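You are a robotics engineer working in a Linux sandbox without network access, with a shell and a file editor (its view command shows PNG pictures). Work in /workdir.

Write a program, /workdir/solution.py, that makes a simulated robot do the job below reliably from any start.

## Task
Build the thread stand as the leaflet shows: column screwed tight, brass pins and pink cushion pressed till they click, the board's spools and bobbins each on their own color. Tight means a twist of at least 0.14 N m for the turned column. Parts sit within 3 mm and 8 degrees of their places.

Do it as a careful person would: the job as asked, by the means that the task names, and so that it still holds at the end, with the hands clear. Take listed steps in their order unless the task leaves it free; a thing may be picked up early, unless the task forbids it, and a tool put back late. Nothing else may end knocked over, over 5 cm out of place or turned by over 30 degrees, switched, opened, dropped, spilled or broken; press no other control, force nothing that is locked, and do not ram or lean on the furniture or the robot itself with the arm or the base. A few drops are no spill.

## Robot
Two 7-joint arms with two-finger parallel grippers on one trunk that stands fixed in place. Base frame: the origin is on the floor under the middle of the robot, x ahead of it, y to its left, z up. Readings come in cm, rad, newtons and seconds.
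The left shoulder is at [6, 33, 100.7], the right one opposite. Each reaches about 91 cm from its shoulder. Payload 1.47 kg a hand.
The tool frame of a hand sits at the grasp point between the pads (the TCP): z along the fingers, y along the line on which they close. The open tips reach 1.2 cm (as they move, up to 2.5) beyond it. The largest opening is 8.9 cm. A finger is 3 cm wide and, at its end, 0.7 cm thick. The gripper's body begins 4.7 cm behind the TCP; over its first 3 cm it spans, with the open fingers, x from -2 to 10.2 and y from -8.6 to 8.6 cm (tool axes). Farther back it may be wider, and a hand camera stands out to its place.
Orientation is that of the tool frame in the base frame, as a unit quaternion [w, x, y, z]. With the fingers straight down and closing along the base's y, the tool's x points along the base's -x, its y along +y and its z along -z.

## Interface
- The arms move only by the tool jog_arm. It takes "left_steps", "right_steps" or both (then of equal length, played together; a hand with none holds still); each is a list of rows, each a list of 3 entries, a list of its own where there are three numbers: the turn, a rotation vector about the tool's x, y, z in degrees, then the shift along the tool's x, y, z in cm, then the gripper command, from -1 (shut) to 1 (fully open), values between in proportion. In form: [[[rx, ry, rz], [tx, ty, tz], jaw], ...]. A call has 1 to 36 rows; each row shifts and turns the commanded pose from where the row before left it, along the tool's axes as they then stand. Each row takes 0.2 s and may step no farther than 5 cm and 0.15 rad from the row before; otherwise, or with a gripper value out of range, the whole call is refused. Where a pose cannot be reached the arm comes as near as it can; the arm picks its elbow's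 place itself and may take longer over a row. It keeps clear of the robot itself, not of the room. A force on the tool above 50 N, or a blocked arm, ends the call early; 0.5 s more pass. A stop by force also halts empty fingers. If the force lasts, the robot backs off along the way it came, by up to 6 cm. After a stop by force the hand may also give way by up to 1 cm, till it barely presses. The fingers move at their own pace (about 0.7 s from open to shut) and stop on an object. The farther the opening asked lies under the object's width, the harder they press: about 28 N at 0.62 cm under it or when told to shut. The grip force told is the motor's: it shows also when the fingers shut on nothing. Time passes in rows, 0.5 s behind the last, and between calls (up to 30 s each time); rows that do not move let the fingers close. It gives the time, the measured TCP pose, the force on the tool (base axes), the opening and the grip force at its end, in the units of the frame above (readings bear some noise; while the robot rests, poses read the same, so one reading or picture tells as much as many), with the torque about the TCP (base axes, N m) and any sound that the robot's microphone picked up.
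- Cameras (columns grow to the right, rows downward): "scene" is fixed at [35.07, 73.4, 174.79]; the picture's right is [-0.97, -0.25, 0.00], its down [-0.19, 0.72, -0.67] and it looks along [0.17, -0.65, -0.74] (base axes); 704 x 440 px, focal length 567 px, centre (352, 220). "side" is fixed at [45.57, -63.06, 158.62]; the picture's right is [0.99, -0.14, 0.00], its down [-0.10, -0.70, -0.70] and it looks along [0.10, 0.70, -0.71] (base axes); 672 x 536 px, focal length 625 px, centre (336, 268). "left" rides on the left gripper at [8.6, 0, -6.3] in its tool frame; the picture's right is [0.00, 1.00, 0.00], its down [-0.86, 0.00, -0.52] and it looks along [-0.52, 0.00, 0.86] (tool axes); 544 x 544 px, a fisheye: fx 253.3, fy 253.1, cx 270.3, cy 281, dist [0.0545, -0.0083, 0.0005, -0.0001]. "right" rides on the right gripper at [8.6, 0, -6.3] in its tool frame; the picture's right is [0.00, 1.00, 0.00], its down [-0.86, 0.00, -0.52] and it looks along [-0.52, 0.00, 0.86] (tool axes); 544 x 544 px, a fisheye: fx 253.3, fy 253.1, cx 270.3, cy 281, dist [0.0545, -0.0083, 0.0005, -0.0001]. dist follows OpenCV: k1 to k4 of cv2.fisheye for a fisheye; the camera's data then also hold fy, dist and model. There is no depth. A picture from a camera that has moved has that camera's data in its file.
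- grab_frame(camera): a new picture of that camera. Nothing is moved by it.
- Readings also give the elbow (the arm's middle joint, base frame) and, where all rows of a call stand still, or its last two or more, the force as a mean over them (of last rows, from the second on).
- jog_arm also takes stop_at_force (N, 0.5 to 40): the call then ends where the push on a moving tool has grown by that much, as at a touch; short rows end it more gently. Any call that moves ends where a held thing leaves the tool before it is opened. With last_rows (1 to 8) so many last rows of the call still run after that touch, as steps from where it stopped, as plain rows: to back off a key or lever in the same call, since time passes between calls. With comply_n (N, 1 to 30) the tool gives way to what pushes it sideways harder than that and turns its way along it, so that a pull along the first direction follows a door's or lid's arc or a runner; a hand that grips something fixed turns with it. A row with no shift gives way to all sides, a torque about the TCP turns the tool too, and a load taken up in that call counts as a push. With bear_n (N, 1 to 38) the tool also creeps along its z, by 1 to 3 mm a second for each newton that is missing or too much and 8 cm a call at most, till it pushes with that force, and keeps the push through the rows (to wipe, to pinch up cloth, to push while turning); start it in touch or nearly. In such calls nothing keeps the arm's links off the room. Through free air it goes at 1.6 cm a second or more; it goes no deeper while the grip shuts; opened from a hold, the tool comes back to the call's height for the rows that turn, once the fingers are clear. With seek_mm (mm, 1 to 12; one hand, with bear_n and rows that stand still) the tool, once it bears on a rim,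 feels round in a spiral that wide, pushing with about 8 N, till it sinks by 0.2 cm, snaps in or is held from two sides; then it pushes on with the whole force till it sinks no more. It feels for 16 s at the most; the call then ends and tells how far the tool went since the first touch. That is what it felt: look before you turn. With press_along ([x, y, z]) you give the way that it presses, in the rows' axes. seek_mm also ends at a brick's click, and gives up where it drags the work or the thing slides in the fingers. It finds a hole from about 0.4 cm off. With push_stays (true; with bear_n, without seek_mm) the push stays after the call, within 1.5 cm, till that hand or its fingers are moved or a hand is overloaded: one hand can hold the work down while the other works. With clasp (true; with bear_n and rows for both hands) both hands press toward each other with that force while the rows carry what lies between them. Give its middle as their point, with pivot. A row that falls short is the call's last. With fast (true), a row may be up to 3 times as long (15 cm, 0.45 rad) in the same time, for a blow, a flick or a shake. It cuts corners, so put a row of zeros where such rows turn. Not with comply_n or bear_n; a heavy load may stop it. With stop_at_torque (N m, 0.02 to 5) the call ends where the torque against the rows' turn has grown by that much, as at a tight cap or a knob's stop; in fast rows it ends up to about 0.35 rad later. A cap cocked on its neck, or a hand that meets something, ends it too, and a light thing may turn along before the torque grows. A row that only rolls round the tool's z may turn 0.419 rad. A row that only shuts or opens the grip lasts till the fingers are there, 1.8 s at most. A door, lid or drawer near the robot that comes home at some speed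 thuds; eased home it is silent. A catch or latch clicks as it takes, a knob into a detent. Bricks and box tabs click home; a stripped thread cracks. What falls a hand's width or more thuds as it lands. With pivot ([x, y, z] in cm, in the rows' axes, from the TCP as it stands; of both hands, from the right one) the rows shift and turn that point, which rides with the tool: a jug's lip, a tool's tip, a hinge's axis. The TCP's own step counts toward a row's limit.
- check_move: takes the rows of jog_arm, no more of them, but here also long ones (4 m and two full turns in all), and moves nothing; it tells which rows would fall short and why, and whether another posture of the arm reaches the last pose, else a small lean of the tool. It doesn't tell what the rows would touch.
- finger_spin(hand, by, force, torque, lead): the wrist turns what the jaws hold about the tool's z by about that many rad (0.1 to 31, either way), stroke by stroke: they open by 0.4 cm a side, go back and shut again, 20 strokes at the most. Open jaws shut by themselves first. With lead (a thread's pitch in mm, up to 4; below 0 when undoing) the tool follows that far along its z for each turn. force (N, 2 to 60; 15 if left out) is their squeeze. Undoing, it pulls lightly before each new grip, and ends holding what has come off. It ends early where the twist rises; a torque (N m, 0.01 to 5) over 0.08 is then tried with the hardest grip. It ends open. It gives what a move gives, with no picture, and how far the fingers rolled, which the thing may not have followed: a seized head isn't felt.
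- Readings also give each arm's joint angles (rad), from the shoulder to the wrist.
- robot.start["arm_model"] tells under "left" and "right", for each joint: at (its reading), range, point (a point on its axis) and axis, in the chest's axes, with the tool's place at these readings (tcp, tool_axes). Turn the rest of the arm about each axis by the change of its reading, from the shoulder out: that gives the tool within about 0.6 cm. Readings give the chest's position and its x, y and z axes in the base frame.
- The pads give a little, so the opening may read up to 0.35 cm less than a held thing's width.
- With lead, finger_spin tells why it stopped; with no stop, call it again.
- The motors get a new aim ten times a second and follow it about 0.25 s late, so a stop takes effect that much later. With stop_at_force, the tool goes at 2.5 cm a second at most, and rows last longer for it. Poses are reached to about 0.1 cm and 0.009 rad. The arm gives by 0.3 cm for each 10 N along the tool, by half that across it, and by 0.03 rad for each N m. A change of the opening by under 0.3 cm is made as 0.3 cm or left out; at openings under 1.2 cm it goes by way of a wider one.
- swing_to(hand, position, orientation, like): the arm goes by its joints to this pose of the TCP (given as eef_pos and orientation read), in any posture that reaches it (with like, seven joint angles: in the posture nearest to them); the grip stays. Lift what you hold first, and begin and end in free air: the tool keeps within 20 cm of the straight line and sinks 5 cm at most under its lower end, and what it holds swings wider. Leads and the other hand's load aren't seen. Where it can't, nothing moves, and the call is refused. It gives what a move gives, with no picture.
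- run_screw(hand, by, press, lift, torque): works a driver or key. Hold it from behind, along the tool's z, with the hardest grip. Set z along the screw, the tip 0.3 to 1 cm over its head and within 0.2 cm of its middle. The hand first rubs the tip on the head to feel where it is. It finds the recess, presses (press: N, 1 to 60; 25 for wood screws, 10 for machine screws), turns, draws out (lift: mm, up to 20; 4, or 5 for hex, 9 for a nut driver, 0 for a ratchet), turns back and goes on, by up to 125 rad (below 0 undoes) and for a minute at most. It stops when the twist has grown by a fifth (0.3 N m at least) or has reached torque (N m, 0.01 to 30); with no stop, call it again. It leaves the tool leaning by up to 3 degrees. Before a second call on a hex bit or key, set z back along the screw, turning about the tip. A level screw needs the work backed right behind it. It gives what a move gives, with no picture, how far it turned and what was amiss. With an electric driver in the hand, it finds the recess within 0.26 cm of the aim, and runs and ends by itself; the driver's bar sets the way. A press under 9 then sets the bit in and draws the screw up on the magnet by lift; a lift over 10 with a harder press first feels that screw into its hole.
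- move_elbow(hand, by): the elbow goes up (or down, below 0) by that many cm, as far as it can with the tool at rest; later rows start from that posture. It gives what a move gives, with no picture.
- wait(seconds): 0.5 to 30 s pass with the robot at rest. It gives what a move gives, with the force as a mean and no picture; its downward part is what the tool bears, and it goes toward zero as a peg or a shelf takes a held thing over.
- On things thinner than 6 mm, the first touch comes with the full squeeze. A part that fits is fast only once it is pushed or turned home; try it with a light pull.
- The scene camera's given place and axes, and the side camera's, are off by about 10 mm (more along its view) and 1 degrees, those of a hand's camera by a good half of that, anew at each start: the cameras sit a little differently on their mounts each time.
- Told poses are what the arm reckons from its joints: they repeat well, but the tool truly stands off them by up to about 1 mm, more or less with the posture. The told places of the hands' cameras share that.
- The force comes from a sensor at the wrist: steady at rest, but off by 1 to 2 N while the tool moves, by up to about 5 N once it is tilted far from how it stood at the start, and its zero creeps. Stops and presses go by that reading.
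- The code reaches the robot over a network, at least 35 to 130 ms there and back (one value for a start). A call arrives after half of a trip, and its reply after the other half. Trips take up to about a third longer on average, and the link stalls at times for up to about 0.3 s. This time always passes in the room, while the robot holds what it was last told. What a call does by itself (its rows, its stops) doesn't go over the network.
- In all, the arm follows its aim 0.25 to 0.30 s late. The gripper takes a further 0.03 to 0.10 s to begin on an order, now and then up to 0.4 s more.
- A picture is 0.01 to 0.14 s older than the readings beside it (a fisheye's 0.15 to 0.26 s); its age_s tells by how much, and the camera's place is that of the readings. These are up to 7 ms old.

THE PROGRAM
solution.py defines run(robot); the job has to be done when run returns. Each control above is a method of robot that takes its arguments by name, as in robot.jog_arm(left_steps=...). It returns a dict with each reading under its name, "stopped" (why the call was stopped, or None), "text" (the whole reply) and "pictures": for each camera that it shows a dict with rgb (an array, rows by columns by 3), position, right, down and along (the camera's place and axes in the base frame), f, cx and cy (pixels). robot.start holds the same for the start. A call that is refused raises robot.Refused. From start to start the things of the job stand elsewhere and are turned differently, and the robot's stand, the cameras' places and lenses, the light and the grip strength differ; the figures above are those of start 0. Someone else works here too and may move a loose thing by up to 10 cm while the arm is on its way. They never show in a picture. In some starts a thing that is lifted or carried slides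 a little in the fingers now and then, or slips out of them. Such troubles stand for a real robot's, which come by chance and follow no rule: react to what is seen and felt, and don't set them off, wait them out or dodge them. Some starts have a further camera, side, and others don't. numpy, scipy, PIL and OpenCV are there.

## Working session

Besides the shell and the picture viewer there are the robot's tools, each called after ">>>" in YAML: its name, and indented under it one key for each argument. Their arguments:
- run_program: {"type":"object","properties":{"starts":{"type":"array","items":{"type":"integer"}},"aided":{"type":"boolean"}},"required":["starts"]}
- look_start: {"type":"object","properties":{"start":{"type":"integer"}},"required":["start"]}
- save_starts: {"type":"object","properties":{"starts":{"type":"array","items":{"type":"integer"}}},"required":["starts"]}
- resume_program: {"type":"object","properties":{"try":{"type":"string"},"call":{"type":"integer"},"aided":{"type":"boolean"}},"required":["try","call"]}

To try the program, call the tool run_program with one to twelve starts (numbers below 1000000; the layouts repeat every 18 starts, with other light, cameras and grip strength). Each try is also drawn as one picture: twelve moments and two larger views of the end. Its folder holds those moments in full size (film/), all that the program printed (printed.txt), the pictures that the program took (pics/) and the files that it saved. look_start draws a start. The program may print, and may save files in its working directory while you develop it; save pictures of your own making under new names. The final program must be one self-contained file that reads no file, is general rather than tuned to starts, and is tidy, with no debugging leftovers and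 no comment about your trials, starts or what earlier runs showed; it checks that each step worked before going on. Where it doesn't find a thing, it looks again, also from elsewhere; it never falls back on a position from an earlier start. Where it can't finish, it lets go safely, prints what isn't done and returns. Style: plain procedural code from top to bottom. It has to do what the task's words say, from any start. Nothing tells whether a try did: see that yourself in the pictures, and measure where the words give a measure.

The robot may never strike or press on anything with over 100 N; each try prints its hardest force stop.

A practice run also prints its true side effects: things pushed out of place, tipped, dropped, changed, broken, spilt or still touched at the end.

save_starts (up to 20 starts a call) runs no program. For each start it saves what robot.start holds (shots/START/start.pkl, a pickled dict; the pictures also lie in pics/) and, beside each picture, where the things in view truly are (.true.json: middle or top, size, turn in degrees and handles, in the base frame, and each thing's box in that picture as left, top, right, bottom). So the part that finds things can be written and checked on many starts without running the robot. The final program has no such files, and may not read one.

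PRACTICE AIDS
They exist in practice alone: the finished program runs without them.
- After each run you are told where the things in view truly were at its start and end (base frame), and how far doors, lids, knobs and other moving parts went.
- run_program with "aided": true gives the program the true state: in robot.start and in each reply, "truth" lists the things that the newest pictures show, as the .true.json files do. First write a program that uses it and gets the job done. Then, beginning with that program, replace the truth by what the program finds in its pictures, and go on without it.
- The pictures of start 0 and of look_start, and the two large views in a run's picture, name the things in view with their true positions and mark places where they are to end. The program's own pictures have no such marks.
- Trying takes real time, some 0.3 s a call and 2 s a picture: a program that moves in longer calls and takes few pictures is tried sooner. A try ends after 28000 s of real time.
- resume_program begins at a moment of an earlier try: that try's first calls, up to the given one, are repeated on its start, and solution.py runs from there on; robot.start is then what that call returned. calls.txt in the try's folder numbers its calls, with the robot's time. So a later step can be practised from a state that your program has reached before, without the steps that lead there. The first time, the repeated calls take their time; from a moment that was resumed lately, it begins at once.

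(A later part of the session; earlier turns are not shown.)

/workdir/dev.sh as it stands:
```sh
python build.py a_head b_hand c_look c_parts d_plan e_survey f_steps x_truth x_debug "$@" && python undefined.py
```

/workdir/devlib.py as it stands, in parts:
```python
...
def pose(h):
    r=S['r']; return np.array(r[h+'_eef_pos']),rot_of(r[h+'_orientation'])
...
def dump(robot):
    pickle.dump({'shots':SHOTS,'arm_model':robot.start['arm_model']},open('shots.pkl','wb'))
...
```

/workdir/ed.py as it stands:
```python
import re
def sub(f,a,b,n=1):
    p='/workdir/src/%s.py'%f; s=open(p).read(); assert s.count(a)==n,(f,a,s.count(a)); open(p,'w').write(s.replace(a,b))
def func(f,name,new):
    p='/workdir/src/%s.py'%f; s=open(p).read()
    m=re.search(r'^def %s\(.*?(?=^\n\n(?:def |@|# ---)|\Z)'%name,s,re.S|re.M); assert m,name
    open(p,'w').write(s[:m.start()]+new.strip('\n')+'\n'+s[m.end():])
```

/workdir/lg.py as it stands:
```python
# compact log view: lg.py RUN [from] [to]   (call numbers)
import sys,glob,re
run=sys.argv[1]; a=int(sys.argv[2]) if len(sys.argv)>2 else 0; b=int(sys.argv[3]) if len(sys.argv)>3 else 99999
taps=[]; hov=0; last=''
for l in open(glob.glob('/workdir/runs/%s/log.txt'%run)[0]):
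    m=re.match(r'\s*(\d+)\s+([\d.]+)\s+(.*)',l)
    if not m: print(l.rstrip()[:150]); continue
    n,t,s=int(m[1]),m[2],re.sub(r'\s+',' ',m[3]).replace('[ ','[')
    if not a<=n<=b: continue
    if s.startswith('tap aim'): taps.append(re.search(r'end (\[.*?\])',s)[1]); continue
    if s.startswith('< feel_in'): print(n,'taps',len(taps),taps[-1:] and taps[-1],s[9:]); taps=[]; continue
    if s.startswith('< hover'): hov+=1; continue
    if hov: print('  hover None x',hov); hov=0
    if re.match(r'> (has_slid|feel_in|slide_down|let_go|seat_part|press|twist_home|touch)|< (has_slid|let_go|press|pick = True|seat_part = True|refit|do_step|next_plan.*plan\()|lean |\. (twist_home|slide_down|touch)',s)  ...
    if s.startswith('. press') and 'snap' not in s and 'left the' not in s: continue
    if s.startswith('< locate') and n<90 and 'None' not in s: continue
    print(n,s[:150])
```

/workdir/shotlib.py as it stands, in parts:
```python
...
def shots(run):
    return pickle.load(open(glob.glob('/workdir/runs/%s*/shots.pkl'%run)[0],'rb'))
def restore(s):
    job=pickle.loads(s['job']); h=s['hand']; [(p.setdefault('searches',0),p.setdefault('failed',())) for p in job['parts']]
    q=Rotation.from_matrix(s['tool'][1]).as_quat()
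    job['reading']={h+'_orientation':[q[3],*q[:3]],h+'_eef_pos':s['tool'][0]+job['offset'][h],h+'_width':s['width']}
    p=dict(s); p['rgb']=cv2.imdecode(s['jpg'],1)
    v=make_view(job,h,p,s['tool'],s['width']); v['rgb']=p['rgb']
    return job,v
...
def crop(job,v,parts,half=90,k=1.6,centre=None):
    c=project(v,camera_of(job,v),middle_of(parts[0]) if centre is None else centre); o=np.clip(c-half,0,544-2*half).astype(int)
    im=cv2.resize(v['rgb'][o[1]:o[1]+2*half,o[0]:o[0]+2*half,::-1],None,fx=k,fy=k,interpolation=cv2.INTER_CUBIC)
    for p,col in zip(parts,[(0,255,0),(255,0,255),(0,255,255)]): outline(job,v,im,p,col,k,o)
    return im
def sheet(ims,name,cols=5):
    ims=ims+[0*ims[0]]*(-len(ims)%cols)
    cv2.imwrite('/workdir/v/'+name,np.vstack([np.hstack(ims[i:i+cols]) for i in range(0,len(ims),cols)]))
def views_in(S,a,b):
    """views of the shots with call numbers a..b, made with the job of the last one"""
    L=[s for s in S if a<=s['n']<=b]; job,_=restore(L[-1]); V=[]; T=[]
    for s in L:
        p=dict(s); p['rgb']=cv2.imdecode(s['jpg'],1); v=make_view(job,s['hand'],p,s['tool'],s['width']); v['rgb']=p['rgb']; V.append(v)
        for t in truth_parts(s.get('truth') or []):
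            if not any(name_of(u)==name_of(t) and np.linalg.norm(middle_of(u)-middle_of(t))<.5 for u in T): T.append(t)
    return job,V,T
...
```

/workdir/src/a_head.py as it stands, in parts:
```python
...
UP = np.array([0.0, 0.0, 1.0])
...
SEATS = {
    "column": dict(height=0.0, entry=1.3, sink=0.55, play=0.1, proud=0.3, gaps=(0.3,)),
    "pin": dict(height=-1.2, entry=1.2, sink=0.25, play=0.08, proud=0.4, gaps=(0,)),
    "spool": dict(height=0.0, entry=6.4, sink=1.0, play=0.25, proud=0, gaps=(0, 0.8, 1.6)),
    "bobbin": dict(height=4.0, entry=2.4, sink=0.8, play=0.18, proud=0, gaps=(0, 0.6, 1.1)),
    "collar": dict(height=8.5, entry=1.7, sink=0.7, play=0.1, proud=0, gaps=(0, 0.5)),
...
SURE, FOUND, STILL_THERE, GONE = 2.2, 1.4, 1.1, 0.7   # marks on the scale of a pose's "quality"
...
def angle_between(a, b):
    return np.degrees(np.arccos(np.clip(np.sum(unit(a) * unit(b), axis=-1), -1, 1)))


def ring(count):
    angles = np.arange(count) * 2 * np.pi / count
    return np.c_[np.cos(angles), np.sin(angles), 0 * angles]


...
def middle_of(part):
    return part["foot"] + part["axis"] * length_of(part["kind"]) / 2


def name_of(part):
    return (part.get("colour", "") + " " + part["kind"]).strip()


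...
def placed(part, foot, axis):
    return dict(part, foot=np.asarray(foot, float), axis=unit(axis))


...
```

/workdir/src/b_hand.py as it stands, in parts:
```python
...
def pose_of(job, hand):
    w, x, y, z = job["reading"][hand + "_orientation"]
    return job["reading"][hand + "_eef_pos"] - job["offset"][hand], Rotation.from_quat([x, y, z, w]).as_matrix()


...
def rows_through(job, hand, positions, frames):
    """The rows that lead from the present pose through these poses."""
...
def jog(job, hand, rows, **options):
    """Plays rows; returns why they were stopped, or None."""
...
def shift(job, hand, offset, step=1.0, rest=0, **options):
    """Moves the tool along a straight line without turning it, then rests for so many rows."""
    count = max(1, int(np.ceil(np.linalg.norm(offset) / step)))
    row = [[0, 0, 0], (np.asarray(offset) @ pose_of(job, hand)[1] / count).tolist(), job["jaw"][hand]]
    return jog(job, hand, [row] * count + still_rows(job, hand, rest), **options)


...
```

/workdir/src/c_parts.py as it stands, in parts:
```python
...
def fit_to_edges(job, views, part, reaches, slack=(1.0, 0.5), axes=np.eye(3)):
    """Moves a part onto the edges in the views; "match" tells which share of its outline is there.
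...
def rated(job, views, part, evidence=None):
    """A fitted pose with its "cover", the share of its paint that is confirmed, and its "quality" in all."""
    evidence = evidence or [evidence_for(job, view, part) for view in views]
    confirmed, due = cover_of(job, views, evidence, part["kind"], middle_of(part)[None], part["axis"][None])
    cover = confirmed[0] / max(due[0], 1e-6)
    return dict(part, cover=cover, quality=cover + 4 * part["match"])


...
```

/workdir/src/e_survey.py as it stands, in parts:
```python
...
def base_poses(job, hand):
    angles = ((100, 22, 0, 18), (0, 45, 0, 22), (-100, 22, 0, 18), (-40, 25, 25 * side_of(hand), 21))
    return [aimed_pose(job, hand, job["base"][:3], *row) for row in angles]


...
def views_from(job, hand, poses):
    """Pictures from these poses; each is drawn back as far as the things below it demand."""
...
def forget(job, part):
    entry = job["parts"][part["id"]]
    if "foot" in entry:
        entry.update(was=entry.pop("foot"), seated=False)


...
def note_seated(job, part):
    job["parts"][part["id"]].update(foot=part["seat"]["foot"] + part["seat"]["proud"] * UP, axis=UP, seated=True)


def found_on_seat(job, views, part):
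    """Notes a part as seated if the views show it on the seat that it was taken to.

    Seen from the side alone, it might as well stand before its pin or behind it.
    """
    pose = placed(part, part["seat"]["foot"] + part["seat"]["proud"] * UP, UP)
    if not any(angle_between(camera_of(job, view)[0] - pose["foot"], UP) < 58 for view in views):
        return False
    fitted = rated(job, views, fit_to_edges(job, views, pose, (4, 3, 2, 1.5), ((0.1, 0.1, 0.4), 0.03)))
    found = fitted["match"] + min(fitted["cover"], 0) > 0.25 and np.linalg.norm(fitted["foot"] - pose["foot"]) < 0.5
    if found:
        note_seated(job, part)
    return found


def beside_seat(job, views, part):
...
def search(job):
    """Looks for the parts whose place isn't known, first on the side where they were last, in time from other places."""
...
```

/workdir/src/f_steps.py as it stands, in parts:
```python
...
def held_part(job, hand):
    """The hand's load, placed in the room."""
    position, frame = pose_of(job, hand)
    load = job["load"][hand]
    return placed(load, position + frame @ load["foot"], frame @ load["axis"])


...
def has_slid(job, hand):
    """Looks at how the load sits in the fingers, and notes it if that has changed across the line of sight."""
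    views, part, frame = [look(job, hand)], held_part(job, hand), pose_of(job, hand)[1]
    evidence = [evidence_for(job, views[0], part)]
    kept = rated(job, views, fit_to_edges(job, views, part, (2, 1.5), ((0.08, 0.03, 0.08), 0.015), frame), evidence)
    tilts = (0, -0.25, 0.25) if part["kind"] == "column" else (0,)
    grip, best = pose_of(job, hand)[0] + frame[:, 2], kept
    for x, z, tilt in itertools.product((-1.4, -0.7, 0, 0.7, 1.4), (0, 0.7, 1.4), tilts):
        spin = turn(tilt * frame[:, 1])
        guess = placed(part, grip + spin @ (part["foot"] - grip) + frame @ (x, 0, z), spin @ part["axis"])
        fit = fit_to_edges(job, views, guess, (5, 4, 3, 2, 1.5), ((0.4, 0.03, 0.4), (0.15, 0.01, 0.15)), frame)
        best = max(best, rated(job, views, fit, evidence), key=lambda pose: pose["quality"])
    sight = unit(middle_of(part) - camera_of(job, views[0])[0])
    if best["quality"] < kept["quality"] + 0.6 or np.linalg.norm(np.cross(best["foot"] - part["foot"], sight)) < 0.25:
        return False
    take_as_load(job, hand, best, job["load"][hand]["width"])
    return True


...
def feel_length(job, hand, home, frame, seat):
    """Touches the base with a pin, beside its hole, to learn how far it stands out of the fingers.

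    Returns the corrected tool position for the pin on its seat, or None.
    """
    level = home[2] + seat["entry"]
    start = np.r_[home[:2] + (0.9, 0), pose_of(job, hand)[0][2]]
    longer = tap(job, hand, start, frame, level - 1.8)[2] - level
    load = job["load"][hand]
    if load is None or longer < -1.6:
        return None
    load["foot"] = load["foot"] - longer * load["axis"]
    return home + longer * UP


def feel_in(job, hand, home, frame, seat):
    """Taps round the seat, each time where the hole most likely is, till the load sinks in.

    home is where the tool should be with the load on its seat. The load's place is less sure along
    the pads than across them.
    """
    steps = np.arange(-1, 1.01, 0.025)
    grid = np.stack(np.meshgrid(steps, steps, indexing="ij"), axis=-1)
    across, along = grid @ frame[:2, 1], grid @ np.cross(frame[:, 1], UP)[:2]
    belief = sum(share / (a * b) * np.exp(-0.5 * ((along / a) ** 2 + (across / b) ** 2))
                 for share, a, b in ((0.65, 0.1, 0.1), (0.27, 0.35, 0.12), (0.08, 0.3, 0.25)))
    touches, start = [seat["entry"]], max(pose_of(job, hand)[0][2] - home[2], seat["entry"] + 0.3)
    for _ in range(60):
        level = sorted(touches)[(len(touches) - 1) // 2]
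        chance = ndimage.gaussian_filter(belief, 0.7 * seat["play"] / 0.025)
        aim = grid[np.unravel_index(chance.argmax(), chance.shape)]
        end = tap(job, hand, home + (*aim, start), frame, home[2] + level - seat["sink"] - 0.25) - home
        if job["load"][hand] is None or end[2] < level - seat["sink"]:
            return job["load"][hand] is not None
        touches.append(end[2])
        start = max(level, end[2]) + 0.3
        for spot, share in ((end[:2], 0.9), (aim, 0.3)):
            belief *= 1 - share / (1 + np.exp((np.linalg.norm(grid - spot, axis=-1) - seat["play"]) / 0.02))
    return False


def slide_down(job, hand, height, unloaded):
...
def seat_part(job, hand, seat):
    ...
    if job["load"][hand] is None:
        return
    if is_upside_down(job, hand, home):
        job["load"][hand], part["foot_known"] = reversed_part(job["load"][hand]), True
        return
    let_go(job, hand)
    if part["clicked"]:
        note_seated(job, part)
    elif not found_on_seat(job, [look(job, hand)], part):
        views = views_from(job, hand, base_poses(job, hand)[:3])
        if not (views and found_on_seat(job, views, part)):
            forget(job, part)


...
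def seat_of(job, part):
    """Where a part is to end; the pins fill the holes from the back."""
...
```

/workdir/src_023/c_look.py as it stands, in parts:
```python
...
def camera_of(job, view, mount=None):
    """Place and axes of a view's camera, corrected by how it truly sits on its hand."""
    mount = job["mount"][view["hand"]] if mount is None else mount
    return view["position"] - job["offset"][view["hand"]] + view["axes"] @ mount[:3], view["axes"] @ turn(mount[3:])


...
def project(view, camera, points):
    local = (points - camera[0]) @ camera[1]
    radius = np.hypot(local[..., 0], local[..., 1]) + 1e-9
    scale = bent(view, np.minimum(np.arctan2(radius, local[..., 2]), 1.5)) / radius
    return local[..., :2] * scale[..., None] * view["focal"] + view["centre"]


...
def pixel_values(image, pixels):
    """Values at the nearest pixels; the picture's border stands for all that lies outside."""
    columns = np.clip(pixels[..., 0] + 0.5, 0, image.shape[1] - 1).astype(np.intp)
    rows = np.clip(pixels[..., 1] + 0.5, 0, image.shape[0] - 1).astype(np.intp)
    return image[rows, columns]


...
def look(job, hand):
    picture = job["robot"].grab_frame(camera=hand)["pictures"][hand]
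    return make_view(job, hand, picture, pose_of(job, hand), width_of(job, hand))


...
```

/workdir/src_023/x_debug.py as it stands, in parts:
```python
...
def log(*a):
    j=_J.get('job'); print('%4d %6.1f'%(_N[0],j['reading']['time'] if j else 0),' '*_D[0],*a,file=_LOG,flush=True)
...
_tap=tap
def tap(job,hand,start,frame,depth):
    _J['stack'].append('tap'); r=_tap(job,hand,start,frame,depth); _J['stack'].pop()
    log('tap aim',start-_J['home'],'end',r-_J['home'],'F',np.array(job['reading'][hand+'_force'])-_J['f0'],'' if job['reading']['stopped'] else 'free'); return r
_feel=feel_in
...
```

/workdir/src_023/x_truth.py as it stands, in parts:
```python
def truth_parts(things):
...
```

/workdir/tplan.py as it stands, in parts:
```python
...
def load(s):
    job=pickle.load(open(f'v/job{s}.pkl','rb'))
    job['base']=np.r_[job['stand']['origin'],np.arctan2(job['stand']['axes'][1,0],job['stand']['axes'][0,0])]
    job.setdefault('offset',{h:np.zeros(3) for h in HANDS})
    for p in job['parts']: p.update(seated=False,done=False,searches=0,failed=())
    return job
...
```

```bash
cd /workdir && tp(){ awk -v a=$2 -v b=$3 '$1>=a && $1<=b' runs/$1/log.txt | grep -E "tap aim|lean " | sed -E 's/ +/ /g; s/^ [0-9]+ [0-9.]+ //; s/tap aim//; s/\[ /[/g' | cut -c1-90; }; echo cushion6; tp 024_start6 570 692 | awk '{ if ($0 ~ /1\.2[0-9]? ?\] F/) n++; else print NR, $0 }'; echo column11; tp 024_start11 127 247 | head -24;  tp 024_start11 127 247 | awk 'NR>24' | grep -v -E "1\.3[4-9] ?\] F" | head; echo pin6; tp 024_start6 247 301 | sed -E 's/ F .*//' | paste - - ; python lg.py 024_start11 560 640 | cut -c1-130 | head -14
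```

```text
cushion6
1 lean 14 x [0.93 0.25 0.26]
2  [0. 0. 3.83] end [0.04 -0.04 1.07] F [1. 0.17 1.13] 
4  [0.08 0.1 1.51] end [0.08 0.02 1.04] F [-0.2 -0.33 -0.57] 
5  [-0.07 -0.12 1.51] end [-0.08 -0.04 0.94] F [1.5 0.77 -0.87] 
8  [0.2 0.05 1.52] end [0.13 0.02 1.05] F [-0.9 -0.13 0.03] 
11  [-0.07 -0.17 1.52] end [-0.04 -0.21 1.19] F [0. 0.17 0.63] 
12  [0.22 -0.07 1.51] end [0.15 -0.04 1.09] F [-1. 0.07 0.13] 
42  [0.02 -0.12 1.51] end [0.06 -0.08 0.98] F [0.4 0.67 -0.37] 
61  [-0.45 0.05 1.51] end [-0.54 0.04 1.19] F [-0.4 -0.53 1.13] 
column11
lean 60 x [0.19 -0.45 0.87]
 [0. 0. 3.75] end [0.05 -0.04 1.36] F [0.43 -0.07 0.74] 
 [-0.05 0.05 1.66] end [-0.1 0.13 1.39] F [0.13 0.13 -0.36] 
 [-0.07 -0.07 1.69] end [-0.05 -0.11 1.38] F [0.53 -0.07 0.64] 
 [0.08 0.1 1.68] end [0.09 0.09 1.37] F [0.43 -0.27 0.84] 
 [0.12 -0.15 1.67] end [0.14 -0.1 1.36] F [0.43 -0.27 0.54] 
 [-0.15 0. 1.67] end [-0.21 -0.08 1.39] F [0.43 -0.47 0.34] 
 [0. 0.2 1.69] end [-0.01 0.22 1.3 ] F [0.33 -0.47 -0.16] 
 [0.05 -0.25 1.67] end [0.09 -0.21 1.38] F [0.13 0.43 0.34] 
 [-0.07 0.03 1.68] end [-0.02 0.05 1.28] F [-0.07 0.23 -0.56] 
 [0.2 0.03 1.67] end [0.13 -0.01 1.37] F [0.43 0.13 0.14] 
 [-0.15 0.33 1.67] end [-0.1 0.34 1.4 ] F [0.33 0.03 0.44] 
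 [0.15 -0.38 1.7 ] end [0.14 -0.42 1.37] F [0.23 -0.47 0.44] 
 [-0.2 0.1 1.67] end [-0.15 0.08 1.36] F [0.13 0.13 0.44] 
 [-0.07 -0.22 1.67] end [-0.07 -0.22 1.38] F [0.13 -0.57 0.94] 
 [0.15 0.18 1.68] end [0.02 0.19 1.27] F [-0.07 -0.17 -0.26] 
 [0.25 -0.25 1.67] end [0.34 -0.24 1.38] F [0.53 -0.47 0.64] 
 [-0.25 0.28 1.68] end [-0.25 0.25 1.37] F [0.63 -0.37 0.54] 
 [-0.2 0.48 1.67] end [-0.18 0.49 1.37] F [0.83 -0.17 0.44] 
 [0.23 0.08 1.67] end [0.19 0.06 1.38] F [-0.07 0.03 0.44] 
 [0.25 -0.53 1.68] end [0.27 -0.51 1.37] F [0.73 0.23 0.64] 
 [0. -0.38 1.67] end [-0.02 -0.41 1.39] F [0.13 -0.07 0.44] 
 [-0.12 -0.07 1.69] end [-0.14 -0.03 1.38] F [0.63 -0.27 0.54] 
 [0.05 0.38 1.68] end [0.08 0.38 1.36] F [0.23 -0.17 0.54] 
 [-0.33 0.65 1.67] end [-0.33 0.66 1.4 ] F [0.83 0.33 0.44] 
pin6
 [0.9 0. 3.64] end [0.92 -0.12 0.83]	lean 14 x [0.37 0.89 0.26]
 [0. 0. 1.5] end [0.03 0.07 1.2 ]	 [-0.03 -0.05 1.5 ] end [-0.05 -0.07 1.1 ]
 [0.1 -0.05 1.5 ] end [0.08 -0. 1.21]	 [-0.1 0.05 1.51] end [-0.06 0.02 1.2 ]
 [0.05 -0.15 1.5 ] end [0. -0.14 1.2 ]	 [0. 0.18 1.5 ] end [0.04 0.19 1.19]
 [-0.17 -0.02 1.5 ] end [-0.12 -0.07 1.02]	 [0.15 0.08 1.5 ] end [0.06 0.13 1.2 ]
 [-0.12 0.13 1.5 ] end [-0.06 0.18 1.19]	 [0.15 -0.07 1.5 ] end [0.18 -0.07 1.21]
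 [-0.1 -0.22 1.51] end [-0.13 -0.26 1.19]	 [-0.17 0.05 1.5 ] end [-0.2 0.1 1.2]
 [0.17 0.1 1.5 ] end [0.16 0.12 1.2 ]	 [0.08 -0.2 1.5 ] end [0.15 -0.19 1.21]
 [0.12 0.33 1.51] end [0.12 0.34 1.21]	 [-0.2 -0.12 1.51] end [-0.18 -0.06 1.2 ]
 [0. -0.27 1.5 ] end [-0.01 -0.27 1.19]	 [-0.17 -0.4 1.5 ] end [-0.19 -0.44 1.2 ]
 [0.22 0.25 1.5 ] end [0.22 0.24 1.18]	 [0.08 -0.07 1.5 ] end [0.08 -0.04 1.19]
 [-0.1 0.1 1.5] end [-0.08 0.13 1.18]	 [-0.03 0.33 1.5 ] end [-0.02 0.27 1.18]
 [0.2 0.48 1.5 ] end [0.22 0.52 1.18]	 [-0.22 -0.2 1.5 ] end [-0.29 -0.17 1.2 ]
 [0.22 0.03 1.5 ] end [0.25 0.04 1.2 ]	 [-0.05 -0.4 1.5 ] end [-0.05 -0.39 1.17]
 [-0.1 -0.17 1.5 ] end [-0.05 -0.14 0.88]	
560 seen_again pin [-3. 13.5 -1.75] [0.71 0.71 -0. ] m0.52 c0.75 -> [0.13 0.01 -0. ] m0.56 c0.88 true-est [-0.18 -0.02 -0.05] tilt
560 < set_down = None
560 > pick plan(left pin 2.7 w0.50+1.3 slant 90 lean 0 roll 53 final)
563 seen_again pin [-2.87 13.51 -1.75] [0.71 0.7 -0. ] -> [-0.05 0.15 -0. ] m0.47 c0.77 true-est [-0.13 -0.17 -0.04] tilt 90
566 . reach_around [62.91 24.42 89.42] F [-0.2 0.8 -0.3] T [-0.11 -0.02 0.01] w 1.8 0.4 the force on the tool changed by as much a
570 joints left [1.09 0.33 -0.25 2.18 -1.9 1.24 2.57] loaded
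572 longer 0.21275332873982222
574 taps 2 [-0.02 -0.02 0.86]  = True
579 . press [57.65 4.37 94.2 ] F [-0.9 0.8 6.4] T [0.09 -0.42 -0.17] w 0.47 26.7 snap 
583 < seat_part = None
583 > pick plan(left green spool 5.7 w3.15+1.3 slant -14 lean 14 roll 5 final)
586 seen_again green spool [-9.49 31.84 -0. ] [-0. -0. 1.] -> [-0.06 -0.01 -0. ] m0.69 c0.93 true-est [0.03 0. 0. ] tilt 0
593 hold [1.45 0. 4.27] [-0.25 -0. -0.97] true-est [0.02 0.07 0.02] tilt 1
595 taps 1 [-0.05 0.05 5.24]  = True
```

```bash
cd /workdir && cat > t1.py <<'E'
from shotlib import *
for run in ('024_start17','024_start11','024_start9'):
    S=shots(run); seq={}
    for s in S:
        for t in s['truth'] or []:
            if 'pin' in t['name'] and 'pink' not in t['name'] and t['centre'][2]>91.2 and t['centre'][2]<92:
                seq.setdefault((round(t['centre'][0]/4),round(t['centre'][1]/4)),[]).append((t['centre'][2],t['tilt']))
    for k,v in seq.items(): print(run,k,[a for i,a in enumerate(v) if i==0 or a!=v[i-1]][:8])
ims=[]
for run,a,b,name in (('024_start8',408,416,'green spool'),('024_start13',377,385,'green spool'),('024_start13',442,450,'green bobbin'),('024_start15',392,400,'yellow bobbin')):
    job,V,T=views_in(shots(run),a,b)
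    p=[p for p in job['parts'] if name_of(p)==name][0]; pose=placed(p,p['seat']['foot'],UP)
    for views in [[v] for v in V]+[V]:
        f=rated(job, views, fit_to_edges(job, views, pose, (4, 3, 2, 1.5), ((0.1, 0.1, 0.4), 0.03)))
        print(run,name,[int(angle_between(camera_of(job,v)[0]-pose['foot'],UP)) for v in views],'m%.2f c%.2f'%(f['match'],f['cover']),f['foot']-pose['foot'])
    ims+=[crop(job,v,[pose],half=70,k=2) for v in V[-3:]]
S=shots('024_start15')
for s in S:
    if s['n'] in (94,97):
        job,v=restore(s); part=held_part(job,s['hand']); ims.append(crop(job,v,[part],half=140,k=1))
sheet(ims,'a.png',5)
E
export OMP_NUM_THREADS=1; python t1.py; python tslid.py 024_start15 024_start16 024_start6 | cut -c1-150 | awk '{split($0,a,"q "); split(a[2],b,"->"); if (b[2]-b[1]>0.4 || $0 ~ /true sight -?0\.[3-9]/) print}'; python lg.py 024_start17 150 300 | grep -E "snap|longer|taps" | cut -c1-100
```

```text
024_start17 (16, 1) [(91.5, 1), (91.5, 0), (91.5, 1)]
024_start17 (16, -1) [(91.5, 1), (91.5, 0), (91.5, 2), (91.5, 1), (91.5, 2), (91.5, 1)]
024_start17 (14, 1) [(91.6, 1), (91.6, 0), (91.6, 2), (91.6, 1), (91.6, 0)]
024_start17 (14, -1) [(91.5, 1), (91.5, 0)]
024_start11 (17, 3) [(91.5, 2), (91.5, 1), (91.5, 0), (91.5, 2), (91.5, 1)]
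024_start11 (17, 1) [(91.5, 1), (91.5, 0), (91.5, 1), (91.5, 0)]
024_start11 (15, 3) [(91.5, 0), (91.5, 2), (91.5, 1)]
024_start11 (15, 1) [(91.6, 0), (91.6, 2), (91.6, 1)]
024_start9 (17, 2) [(91.5, 1), (91.5, 0)]
024_start9 (17, 0) [(91.5, 1), (91.5, 0), (91.5, 1), (91.5, 0), (91.5, 1), (91.5, 0)]
024_start9 (15, 2) [(91.5, 1), (91.5, 0), (91.5, 1), (91.5, 0)]
024_start9 (15, 0) [(91.5, 0), (91.5, 1), (91.5, 0)]
024_start8 green spool [41] m0.32 c-0.46 [0.09 0.08 0.02]
024_start8 green spool [39] m0.29 c-0.76 [0.1  0.1  0.11]
024_start8 green spool [39] m0.67 c0.17 [0.05 0.11 0.14]
024_start8 green spool [41, 39, 39] m0.45 c-0.31 [0.12 0.12 0.07]
024_start13 green spool [41] m0.25 c-0.79 [0.05 0.05 0.  ]
024_start13 green spool [39] m0.34 c-0.59 [ 0.04  0.05 -0.01]
024_start13 green spool [37] m0.61 c-0.08 [0.03 0.08 0.  ]
024_start13 green spool [41, 39, 37] m0.41 c-0.47 [ 0.06  0.09 -0.02]
024_start13 green bobbin [48] m0.14 c-0.59 [ 0.02  0.02 -0.03]
024_start13 green bobbin [46] m0.35 c-0.16 [ 0.02  0.04 -0.02]
024_start13 green bobbin [44] m0.36 c0.04 [ 0.01  0.07 -0.01]
024_start13 green bobbin [48, 46, 44] m0.37 c-0.21 [0.04 0.1  0.02]
024_start15 yellow bobbin [40] m0.40 c-0.12 [-0.01 -0.    0.05]
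024_start15 yellow bobbin [31] m0.50 c-0.27 [-0.02 -0.02  0.09]
024_start15 yellow bobbin [25] m0.39 c-0.47 [-0.01 -0.02 -0.01]
024_start15 yellow bobbin [40, 31, 25] m0.43 c-0.31 [-0.02 -0.03  0.05]
024_start15 94 column q 1.01->1.91 fit sight 0.26 perp 0.78 | true sight 0.12 perp 0.18 world [ 0.08  0.19 -0.07] down 14
024_start15 97 column q 1.11->2.04 fit sight 0.09 perp -0.67 | true sight -0.17 perp -0.60 world [-0.02 -0.61  0.13] down 4
024_start16 144 column q 2.85->3.41 fit sight 0.17 perp -0.04 | true sight 0.12 perp -0.05 world [-0.05  0.1   0.08] down 103
024_start6 95 column q 1.21->1.74 fit sight 0.24 perp 0.79 | true sight 0.07 perp 0.04 world [ 0.05  0.04 -0.06] down 14
206 longer 0.09035851090875724
214 taps 5 [-0.09 0.04 0.84]  = True
220 . press [62.82 3.11 94.77] F [0.7 0.7 7.9] T [0.12 -0.08 0.03] w 0.49 26.6 snap 
237 longer 0.08791904886432178
239 taps 2 [0.02 0.01 0.87]  = True
245 . press [63.11 -5.01 94.92] F [0.2 0.3 8.1] T [0.1 0.02 0.03] w 0.49 26.6 snap 
261 longer 0.019150808445417056
265 taps 3 [0.02 0.09 0.85]  = True
270 . press [54.93 3.17 94.93] F [0.2 -1.2 7.8] T [0.02 0. 0.01] w 0.49 26.1 snap 
286 longer 0.040775741589627046
288 taps 2 [0.01 0.06 0.87]  = True
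294 . press [54.9 -5.06 94.85] F [-0.3 1.2 7.7] T [0.11 0.02 0.02] w 0.49 26.1 snap 
```

View /workdir/v/a.png

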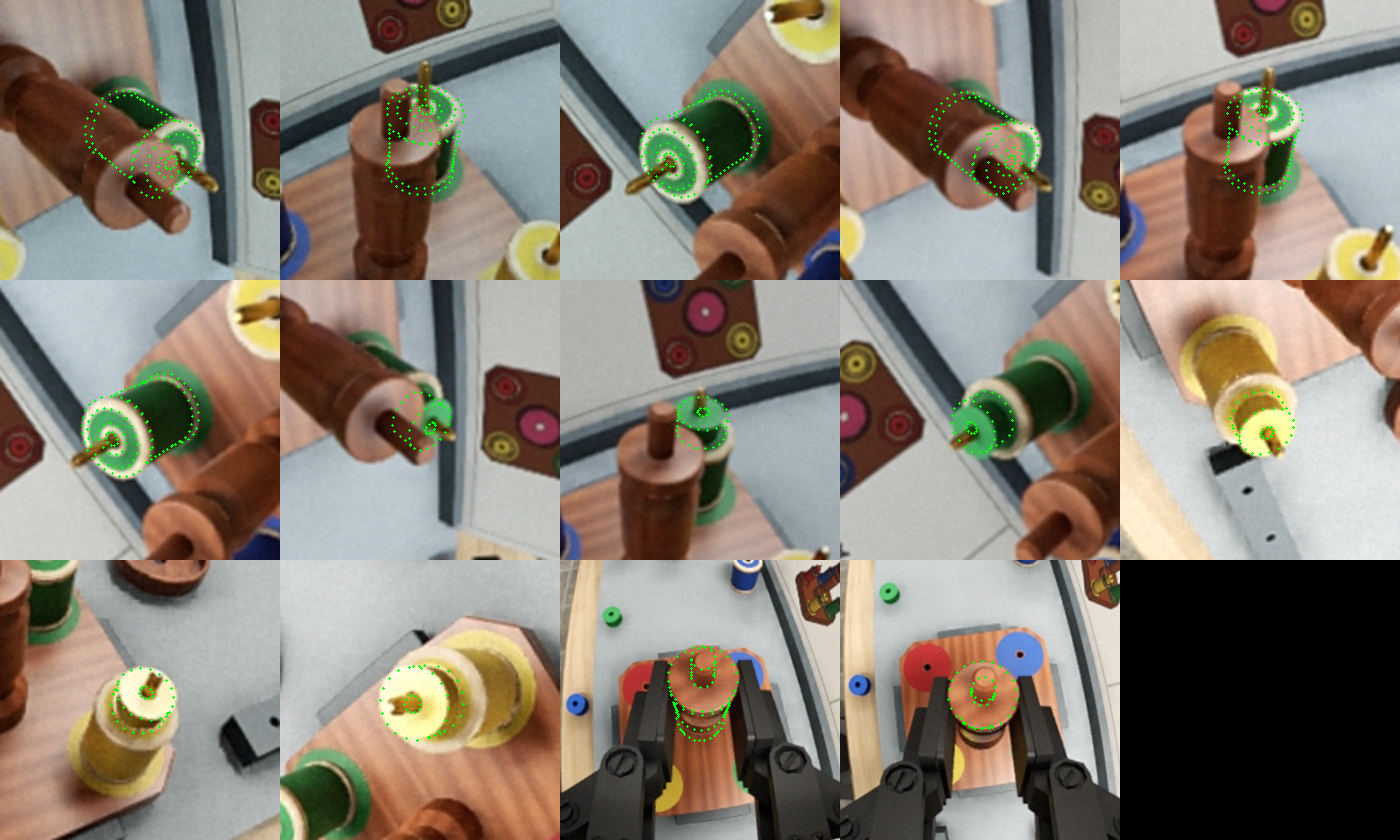

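```bash
cd /workdir && python - <<'E'
import re,glob,numpy as np
n=0
for f in sorted(glob.glob('runs/02[0-4]_*/log.txt')+glob.glob('runs/019*/log.txt')):
    for l in open(f):
        m=re.search(r'hold .*true-est \[(.*?)\] tilt (\d+)',l)
        if m:
            n+=1; e=np.array(m[1].split(),float)
            if (np.linalg.norm(e)>.33 or 4<int(m[2])<176) and '019' not in f: print(f[5:17],re.sub(' +',' ',l)[:130].rstrip())
        m=re.search(r'longer (\S+)',l)
        if m and (m[1]=='None' or abs(float(m[1]))>.25): print(f[5:17],re.sub(' +',' ',l)[:40].rstrip())
print(n)
E
python lg.py 019_start16 340 362 | cut -c1-150 | head -8; grep -h "left the tool" runs/02[0-4]_*/log.txt | wc -l; python lg.py 024_start16 92 112 | cut -c1-150 | head;  python lg.py 024_start16 230 420 | grep -v -E "joints|unwind|< s" | cut -c1-150 | head -32
```

```text
020_start10/  325 623.1 longer 1.0298815701207644
023_start4/l  452 842.1 hold [-0.87 0. 2.94] [-0. -0. -1.] true-est [-0.01 0.02 0.04] tilt 7
023_start5/l  456 844.7 hold [-1.15 0. 3.5 ] [-0.54 0. -0.84] SLID [ 0.25 0.92 -0.3 ] 2.3 true-est [-0.22 -0.9 0.21] tilt 0
023_start5/l  459 847.3 hold [-1.15 0. 3.5 ] [-0.54 0. -0.84] true-est [-0.37 -0.89 0.22] tilt 2
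024_start11/  539 942.9 longer 0.2869606868905805
024_start15/  94 156.3 hold [-4.7 -0. 7.16] [ 0.72 0. -0.69] SLID [ 0.11 0.81 -0.06] 13.7 true-est [-0.03 -0.62 -0.01] tilt 3
024_start15/  97 159.5 hold [-5.83 0. 6.06] [ 0.84 -0. -0.55] SLID [-0.09 -0.66 -0.14] 10.2 true-est [0.06 0.05 0.27] tilt 11
024_start6/l  247 466.0 longer -0.3695543483234047
024_start8/l  263 483.6 longer 1.5075045393827935
262
345 . press [60.41 -1.9 94.82] F [0.4 0.2 9.2] T [0.03 -0.05 0.01] w 0.49 26.4 snap 
352 on seat pin 1 True true-est [0.11 -0.11 0.05] tilt 3
352 > pick plan(right pin 6.8 w0.50+1.3 slant 0 lean 0 roll -5 final)
355 seen_again pin [-5.73 -22.09 1.8 ] [0. -0. 1.] -> [0.05 0.01 -0. ] m0.50 c0.57 true-est [-0.08 -0.07 0.05] tilt 0
361 hold [-0.55 0. 7.2 ] [-0.02 -0. -1. ] SLID [-0.65 -0.17 0.05] 1.0 true-est [-0.02 -0.08 -1.45] tilt 12
12
94 . set_down [66.9 -21.56 90.55] F [-0.4 0.1 0.2] T [-0.03 -0.05 0. ] w 2.56 27.7 the force on the tool changed by as much as was asked; the c
97 seen_again column [3. -15. -0.52] [-1. 0. 0.] m0.63 c0.99 -> [0.08 0.04 -0. ] m0.64 c1.00 true-est [0.04 0.04 -0.04] tilt 91
97 < set_down = None
97 > pick plan(right column 3.3 w2.55+1.3 slant -59 lean 30 roll -11 final)
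100 seen_again column [3.08 -14.96 -0.52] [-1. 0. -0.] -> [0.07 0.02 -0.01] m0.72 c0.96 true-est [-0.03 0.02 -0.03] tilt 91
100 seen_again red bobbin [2.98 -11.19 -1.4 ] [-0. 0. 1.] -> None
100 < reach_around right column [3.08 -14.96 -0.52] [-1. 0. -0.] [64.9 -20.93 89.93] 3.85 = None
100 < pick = False
100 > search 
108 joints right [-1.56 0.67 1.7 2. -0.83 1.01 0.44] 
233 seen_again pin [-5.74 -26.88 1.8 ] [0. -0. 1.] -> [0.11 0.03 -0. ] m0.55 c0.50 true-est [-0.14 -0.07 0.04] tilt 0
239 . travel [68.76 -16.38 98.22] F [0. 0. -0.5] T [0.01 -0.01 0.01] w 0.0 20.2 the held thing left the tool; the commanded pose is now the 
239 < travel right [68.06 -2.05 98.41] = False
  hover None x 1
239 > search 
254 on seat pin 4 False true-est [-0.91 -14.54 -4.36] tilt 90
254 < locate [5] pin = pin [3.31 -10.43 -1.76] [0. 1. 0.] m0.54 c0.76
254 > look_closer [5] pin [3.31 -10.43 -1.76] [0. 1. 0.] m0.54 c0.76
263 < locate [8] pin [3.31 -10.43 -1.76] [0. 1. 0.] m0.54 c0.76 = pin [3.29 -10.43 -1.76] [0.01 1. 0. ] m0.57 c0.75
263 < look_closer = None
263 > pick plan(right pin 6.7 w0.50+1.3 slant 14 lean 14 roll 0 final)
267 seen_again pin [-5.78 -12.51 1.8 ] [0. 0. 1.] -> [-0.04 0.04 -0. ] m0.56 c0.53 true-est [0.03 -0.06 0.04] tilt 0
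276 longer -0.00017776998173246739
278 taps 2 [-0.01 -0.02 0.87]  = True
284 . press [67.95 -2.15 94.6 ] F [-0.9 -0.1 8.2] T [-0.03 0.04 0. ] w 0.49 26.1 snap 
290 > pick plan(right pin 6.6 w0.50+1.3 slant 14 lean 14 roll 4 final)
293 seen_again pin [-5.65 -17.32 1.8 ] [0. -0. 1.] -> [0.03 0.07 -0. ] m0.52 c0.51 true-est [-0.15 -0.08 0.04] tilt 0
302 longer -0.0005423735496776771
306 taps 3 [-0. 0.16 0.84]  = True
312 . press [67.93 -10.15 94.6 ] F [0.1 -0.4 8.5] T [-0.02 -0.03 -0.01] w 0.49 26.5 snap 
317 > pick plan(right pin 6.8 w0.50+1.3 slant 0 lean 0 roll -5 final)
320 seen_again pin [-5.72 -22.12 1.8 ] [0. 0. 1.] -> [0.08 0.04 -0. ] m0.49 c0.14 true-est [-0.12 -0.06 0.04] tilt 0
325 . travel [58.88 -19.24 97.93] F [0.2 0. 0. ] T [0.02 0.02 0.01] w 0.0 22.7 the held thing left the tool; the commanded pose is now the 
325 < travel right [59.98 -1.77 98.54] = False
  hover None x 1
325 > search 
340 on seat pin 3 False true-est [8.19 -0.13 0.04] tilt 0
340 < locate [5] pin = pin [-4.89 -15.85 -0.15] [0.09 1. 0. ] m0.62 c0.84
340 > pick plan(right pin 2.7 w0.50+1.3 slant 90 lean 15 roll 70 final)
344 seen_again pin [-4.89 -15.85 -0.15] [0.09 1. 0. ] -> [-0.07 0.07 -0. ] m0.55 c0.91 true-est [0.08 -0.15 -0.01] tilt 90
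347 . reach_around [59.75 -19.37 90.63] F [0. 0.2 0.6] T [-0.02 0.06 0.01] w 1.8 0.6 the force on the tool changed by as much as was asked; the c
353 longer 0.1934729050275905
```

```bash
cd /workdir && python - <<'E'
import re,glob,numpy as np
for f in sorted(glob.glob('runs/019*/log.txt')+glob.glob('runs/02[034]_*/log.txt')):
    ev=[]; k=0; part=''
    for l in open(f):
        m=re.search(r'> pick +plan\((\w+) (.*?) [\d.-]+ w',l)
        if m: part=m[2]; t0=float(l.split()[1])
        if '< pick = True' in l or ('. pick' in l and 'left the tool' in l): k+=1
        if 'left the tool' in l: ev.append('OUT#%d %s(+%.0fs)'%(k,part,float(l.split()[1])-t0))
        m=re.search(r'longer (\S+)',l)
        if m and m[1]!='None' and abs(float(m[1]))>.6: ev.append('slide#%d %s %.1f'%(k,part,float(m[1])))
    print(f[5:17],k,ev)
E
awk '$1>=245 && $1<=275' runs/024_start8/log.txt | sed -E 's/ +/ /g' | cut -c1-140 | head -24
```

```text
019_start0/l 5 []
019_start11/ 3 []
019_start14/ 6 []
019_start16/ 18 []
020_start0/l 6 []
020_start10/ 18 ['slide#6 pin 1.0', 'OUT#11 green bobbin(+11s)', 'OUT#12 green bobbin(+12s)']
020_start11/ 9 ['OUT#6 green spool(+16s)']
020_start14/ 17 []
023_start0/l 18 ['OUT#7 green spool(+20s)']
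023_start1/l 17 []
023_start2/l 16 []
023_start3/l 16 []
023_start4/l 16 []
023_start5/l 15 []
024_start11/ 21 ['OUT#5 pin(+12s)', 'OUT#8 pin(+9s)', 'OUT#9 pin(+16s)']
024_start12/ 16 ['OUT#11 yellow bobbin(+15s)']
024_start13/ 16 []
024_start15/ 16 []
024_start16/ 20 ['OUT#4 pin(+16s)', 'OUT#7 pin(+12s)']
024_start17/ 15 []
024_start6/l 18 ['OUT#4 pin(+11s)']
024_start7/l 15 []
024_start8/l 15 ['slide#4 pin 1.5']
024_start9/l 15 []
 245 450.8 . press [63.11 -5.13 95.21] F [-2.2 -1.2 8.5] T [-0.12 0.01 0. ] w 0.48 26.3 
 246 452.6 . press [63.15 -5.11 95.13] F [-2.3 -2.2 11.4] T [-0.14 -0.01 0.01] w 0.48 26.1 
 247 454.4 . press [63.15 -5.16 94.72] F [-0.7 -0.9 8.6] T [-0.06 -0.09 0. ] w 0.48 26.5 snap 
 248 456.1 . press [63.14 -5.17 94.72] F [1.1 0.3 4.3] T [-0.03 -0.11 0. ] w 0.48 26.1 
 249 457.5 . press [63.12 -5.18 94.72] F [1.5 0.4 2.2] T [ 0.08 -0.21 0. ] w 0.48 25.7 
 249 458.9 < press = None
 250 460.1 > let_go right
 252 463.6 < let_go = pin [ 4.09 -4.2 2.59] [-0.01 -0.01 1. ] m0.61 c0.18
 252 463.6 < seat_part = None
 252 463.6 < next_plan pin = plan(right pin 6.8 w0.50+1.3 slant 0 lean 0 roll 3 final)
 252 463.6 > pick plan(right pin 6.8 w0.50+1.3 slant 0 lean 0 roll 3 final)
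 255 468.7 seen_again pin [ -5.75 -22.14 1.8 ] [-0. 0. 1.] -> [ 0.06 0.03 -0. ] m0.60 c0.18 true-est [ 0.04 -0.04 0.14] tilt 0
 259 475.9 < pick = True
 259 475.9 > seat_part right {}
 263 483.6 tap aim [0.9 0. 3.57] end [ 0.88 -0.04 2.71] F [-0.4 0.32 0.39] 
 263 483.6 longer 1.5075045393827935
 263 483.6 > feel_in right [54.96 3.2 96.25] {}
 263 483.6 lean 0 x [ 1. -0. 0.01]
 265 486.9 tap aim [0. 0. 1.5] end [0.05 0.02 0.89] F [ 0.5 -0.1 0.7] 
 265 486.9 < feel_in = True
 266 488.2 > press right 15 1.49 [-0.4 -0.22 -0.19]
 267 488.2 . press [55.17 3.27 97.06] F [-1.1 -0.3 3.8] T [-0.05 -0.11 0. ] w 0.48 26.4 
 268 490.0 . press [55.12 3.28 96.83] F [-1. -1. 5.3] T [-0.05 -0.01 0.01] w 0.48 26.4 
 269 491.8 . press [55.18 3.26 96.73] F [-1.2 -1. 8.7] T [-0.06 0. 0.01] w 0.48 26.3 
```

```bash
cd /workdir && cat > tempty.py <<'E'
from shotlib import *
order=list(SEATS); out=[]
for run in sys.argv[2:]:
  for s in shots(run):
    if s['n']<100 or not s['truth'] or 'has_slid' in s['stack']: continue
    job,v=restore(s); cam=camera_of(job,v)
    now=[k for k in order if not all(p['done'] for p in job['parts'] if p['kind']==k)]
    if not now: continue
    T=truth_parts(s['truth'])
    for p in job['parts']:
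        if p['kind']!=now[0]: continue
        if p['kind']=='pin' and p['id']!=[q['id'] for q in job['parts'] if q['kind']=='pin'][0]: continue
        seat=seat_of(job,p) if p['kind']!='pin' or sum(q['done'] for q in job['parts'] if q['kind']=='pin')<4 else None
        pose=placed(dict(p,id=p['id'] if p['kind']!='pin' else -1),seat['foot']+seat['proud']*UP,UP)
        d=np.linalg.norm(cam[0]-pose['foot']); a=angle_between(cam[0]-pose['foot'],UP)
        if a>58 or d>36 or not pixel_values(v['clear'],project(v,cam,middle_of(pose)+.8*ring(4))).any(): continue
        there=any(t['kind']==p['kind'] and np.linalg.norm(middle_of(t)-middle_of(pose))<.6 for t in T) or (p['seated'] and p['kind']!='pin')
        f=rated(job,[v],fit_to_edges(job,[v],pose,(4,3,2,1.5),((0.1,0.1,0.4),0.03)))
        out.append((run[4:],s['n'],name_of(p),there,f['match'],f['cover'],np.linalg.norm(f['foot']-pose['foot']),d,a,s['stack'][-1] if s['stack'] else ''))
pickle.dump(out,open(sys.argv[1],'wb'))
E
export OMP_NUM_THREADS=1; (python tempty.py v/e1.pkl 023_start{0,1,2,3} 024_start{6,7,8,9} & python tempty.py v/e2.pkl 023_start{4,5} 024_start{11,12,13,15,16,17}; wait); python - <<'E'
import pickle,numpy as np
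R=pickle.load(open('v/e1.pkl','rb'))+pickle.load(open('v/e2.pkl','rb'))
for k in 'column pin spool bobbin collar cushion'.split():
    for there in (False,True):
        r=[x for x in R if k in x[2] and x[3]==there]
        if not r: continue
        sc=np.array([x[4]+min(x[5],0)-9*(x[6]>.5) for x in r]); print(k,there,len(r),'pass',(sc>.25).sum(),'pct',np.percentile(sc,[10,50,90,100]).round(2))
for x in R:
    if not x[3] and x[4]+min(x[5],0)>.18 and x[6]<.5: print(x[:3],'m%.2f c%.2f sh%.2f d%.0f a%.0f'%x[4:9],x[9])
E
```

```text
column False 6 pass 0 pct [-0.5  -0.27 -0.11  0.  ]
column True 84 pass 83 pct [0.42 0.57 0.69 0.76]
pin False 59 pass 0 pct [-0.27 -0.22 -0.09 -0.03]
spool False 276 pass 0 pct [-0.69 -0.39 -0.22  0.17]
spool True 440 pass 368 pct [0.06 0.55 0.74 0.83]
bobbin False 165 pass 0 pct [-0.51 -0.22 -0.07  0.05]
bobbin True 246 pass 206 pct [0.16 0.44 0.56 0.66]
collar True 19 pass 18 pct [0.43 0.47 0.53 0.57]
```

```bash
cd /workdir && cp -r src src_024 && cat > e1.py <<'E'
from ed import *
func('e_survey','found_on_seat','''
def found_on_seat(job, views, part):
    """Notes a part as seated if a view from above shows it on the seat that it was taken to.

    Seen from the side, it might as well stand before its pin or behind it.
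    """
    pose = placed(part, part["seat"]["foot"] + part["seat"]["proud"] * UP, UP)
    for view in views:
        seen = rated(job, [view], fit_to_edges(job, [view], pose, (4, 3, 2, 1.5), ((0.1, 0.1, 0.4), 0.03)))
        steep = angle_between(camera_of(job, view)[0] - pose["foot"], UP) < 58
        if steep and seen["match"] + min(seen["cover"], 0) > 0.25 and np.linalg.norm(seen["foot"] - pose["foot"]) < 0.5:
            note_seated(job, part)
            return True
    return False
''')
sub('f_steps','''    elif not found_on_seat(job, [look(job, hand)], part):
        views = views_from(job, hand, base_poses(job, hand)[:3])
        if not (views and found_on_seat(job, views, part)):
            forget(job, part)''','''    elif not found_on_seat(job, [look(job, hand)], part):
        if not found_on_seat(job, views_from(job, hand, base_poses(job, hand)[:3]), part):
            forget(job, part)''')
sub('f_steps','''    if best["quality"] < kept["quality"] + 0.6 or np.linalg.norm(np.cross(best["foot"] - part["foot"], sight)) < 0.25:
''','''    across = np.linalg.norm(np.cross(best["foot"] - part["foot"], sight))
    if best["quality"] < max(kept["quality"] + 0.6, SURE) or across < 0.25:
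''')
func('f_steps','tap','''
def tap(job, hand, start, frame, level, sink):
    """Lowers the load from a point till it touches or has sunk this far under a level; returns where the tool ends.

    A load that stops a little under the level has only grazed the edge of its hole, and is lowered on.
    """
    position = pose_of(job, hand)[0]
    points = np.array([np.r_[position[:2], max(position[2], start[2])], start, start])
    if jog(job, hand, rows_through(job, hand, points, [frame] * 3)):
        return pose_of(job, hand)[0]
    height, before = start[2], level
    while True:
        shift(job, hand, (level - sink - 0.25 - height) * UP, step=0.15, stop_at_force=2.5)
        height = pose_of(job, hand)[0][2]
        if job["load"][hand] is None or not level - sink <= height < before - 0.06:
            return pose_of(job, hand)[0]
        before = height
''')
sub('f_steps','tap(job, hand, start, frame, level - 1.8)[2]','tap(job, hand, start, frame, level, 1.6)[2]')
func('f_steps','feel_in','''
def feel_in(job, hand, home, frame, seat):
    """Taps round the seat, each time where the hole most likely is, till the load sinks in.

    home is where the tool should be with the load on its seat. The load's place is less sure along
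    the pads than across them. It is lifted well clear between taps till their heights agree.
    """
    steps = np.arange(-1, 1.01, 0.025)
    grid = np.stack(np.meshgrid(steps, steps, indexing="ij"), axis=-1)
    across, along = grid @ frame[:2, 1], grid @ np.cross(frame[:, 1], UP)[:2]
    belief = sum(share / (a * b) * np.exp(-0.5 * ((along / a) ** 2 + (across / b) ** 2))
                 for share, a, b in ((0.65, 0.1, 0.1), (0.27, 0.35, 0.12), (0.08, 0.3, 0.25)))
    touches, clear = [seat["entry"]], max(pose_of(job, hand)[0][2] - home[2], seat["entry"] + 0.3)
    for _ in range(45):
        level = sorted(touches)[-2:][0]
        start = max(touches[1:]) + 0.3 if len(touches) > 3 and np.ptp(touches[1:]) < 0.4 else clear
        chance = ndimage.gaussian_filter(belief, 0.7 * seat["play"] / 0.025)
        aim = grid[np.unravel_index(chance.argmax(), chance.shape)]
        end = tap(job, hand, home + (*aim, start), frame, home[2] + level, seat["sink"]) - home
        if job["load"][hand] is None or end[2] < level - seat["sink"]:
            return job["load"][hand] is not None
        touches.append(end[2])
        for spot, share in ((end[:2], 0.9), (aim, 0.3)):
            belief *= 1 - share / (1 + np.exp((np.linalg.norm(grid - spot, axis=-1) - seat["play"]) / 0.02))
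    return False
''')
sub('x_debug','''def tap(job,hand,start,frame,depth):
    _J['stack'].append('tap'); r=_tap(job,hand,start,frame,depth); _J['stack'].pop()''','''def tap(job,hand,start,frame,*a):
    n=_N[0]; _J['stack'].append('tap'); r=_tap(job,hand,start,frame,*a); _J['stack'].pop()''')
sub('x_debug',"""'' if job['reading']['stopped'] else 'free')""","""'' if job['reading']['stopped'] else 'free','again%d'%(_N[0]-n-2)*(_N[0]-n>2))""")
E
python e1.py; bash dev.sh; cat build.py dev.sh; python - <<'E'
import re,glob,collections
for pat in ('runs/023_*','runs/024_*'):
    C=collections.defaultdict(list)
    for f in glob.glob(pat+'/log.txt'):
        n=0
        for l in open(f):
            m=re.search(r'> pick +plan\((\w+) (.*?) [\d.-]+ w',l)
            if m: part=m[2].split()[-1]
            if '> feel_in' in l: n=0
            if 'tap aim' in l: n+=1
            if '< feel_in' in l: C[part].append(n)
    for k,v in C.items(): print(k,sorted(v))
E
```

```text
import sys
# usage: build.py file1 file2 ... (names in src/, concatenated into solution.py)
open('solution.py','w').write(''.join(open('src/'+f+'.py').read() for f in sys.argv[1:]).rstrip()+'\n')
python build.py a_head b_hand c_look c_parts d_plan e_survey f_steps x_truth x_debug "$@" && python undefined.py
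column [1, 1, 1, 1, 1, 7]
pin [1, 1, 1, 1, 1, 1, 1, 1, 1, 1, 1, 1, 1, 1, 1, 1, 1, 3, 3, 3, 3, 3, 3, 7]
spool [1, 1, 1, 1, 1, 1, 1, 1, 1, 1, 1, 1, 1, 1, 1, 1, 1, 1, 1, 1, 1, 1, 1, 1]
bobbin [1, 1, 1, 1, 1, 1, 1, 1, 1, 1, 1, 1, 1, 1, 1, 1, 1, 1, 1, 1, 1, 1, 1, 5]
collar [1, 1, 1, 4, 4, 4]
cushion [1, 1, 1, 1, 2, 4]
column [1, 1, 1, 1, 1, 1, 1, 2, 3, 8, 60]
pin [1, 1, 1, 1, 1, 1, 1, 1, 1, 1, 1, 1, 1, 1, 1, 1, 1, 1, 1, 1, 1, 1, 1, 1, 1, 1, 1, 1, 1, 1, 2, 2, 2, 2, 2, 3, 3, 4, 4, 5, 16, 27]
spool [1, 1, 1, 1, 1, 1, 1, 1, 1, 1, 1, 1, 1, 1, 1, 1, 1, 1, 1, 1, 1, 1, 1, 1, 1, 1, 1, 1, 1, 1, 1, 1, 1, 1, 1, 1, 1, 1, 1, 1]
bobbin [1, 1, 1, 1, 1, 1, 1, 1, 1, 1, 1, 1, 1, 1, 1, 1, 1, 1, 1, 1, 1, 1, 1, 1, 1, 1, 1, 1, 1, 1, 1, 1, 1, 1, 1, 1, 1, 1, 1, 3]
collar [1, 1, 1, 2, 2, 3, 3, 3, 7, 8]
cushion [1, 1, 1, 1, 1, 1, 1, 1, 1, 2, 60]
```

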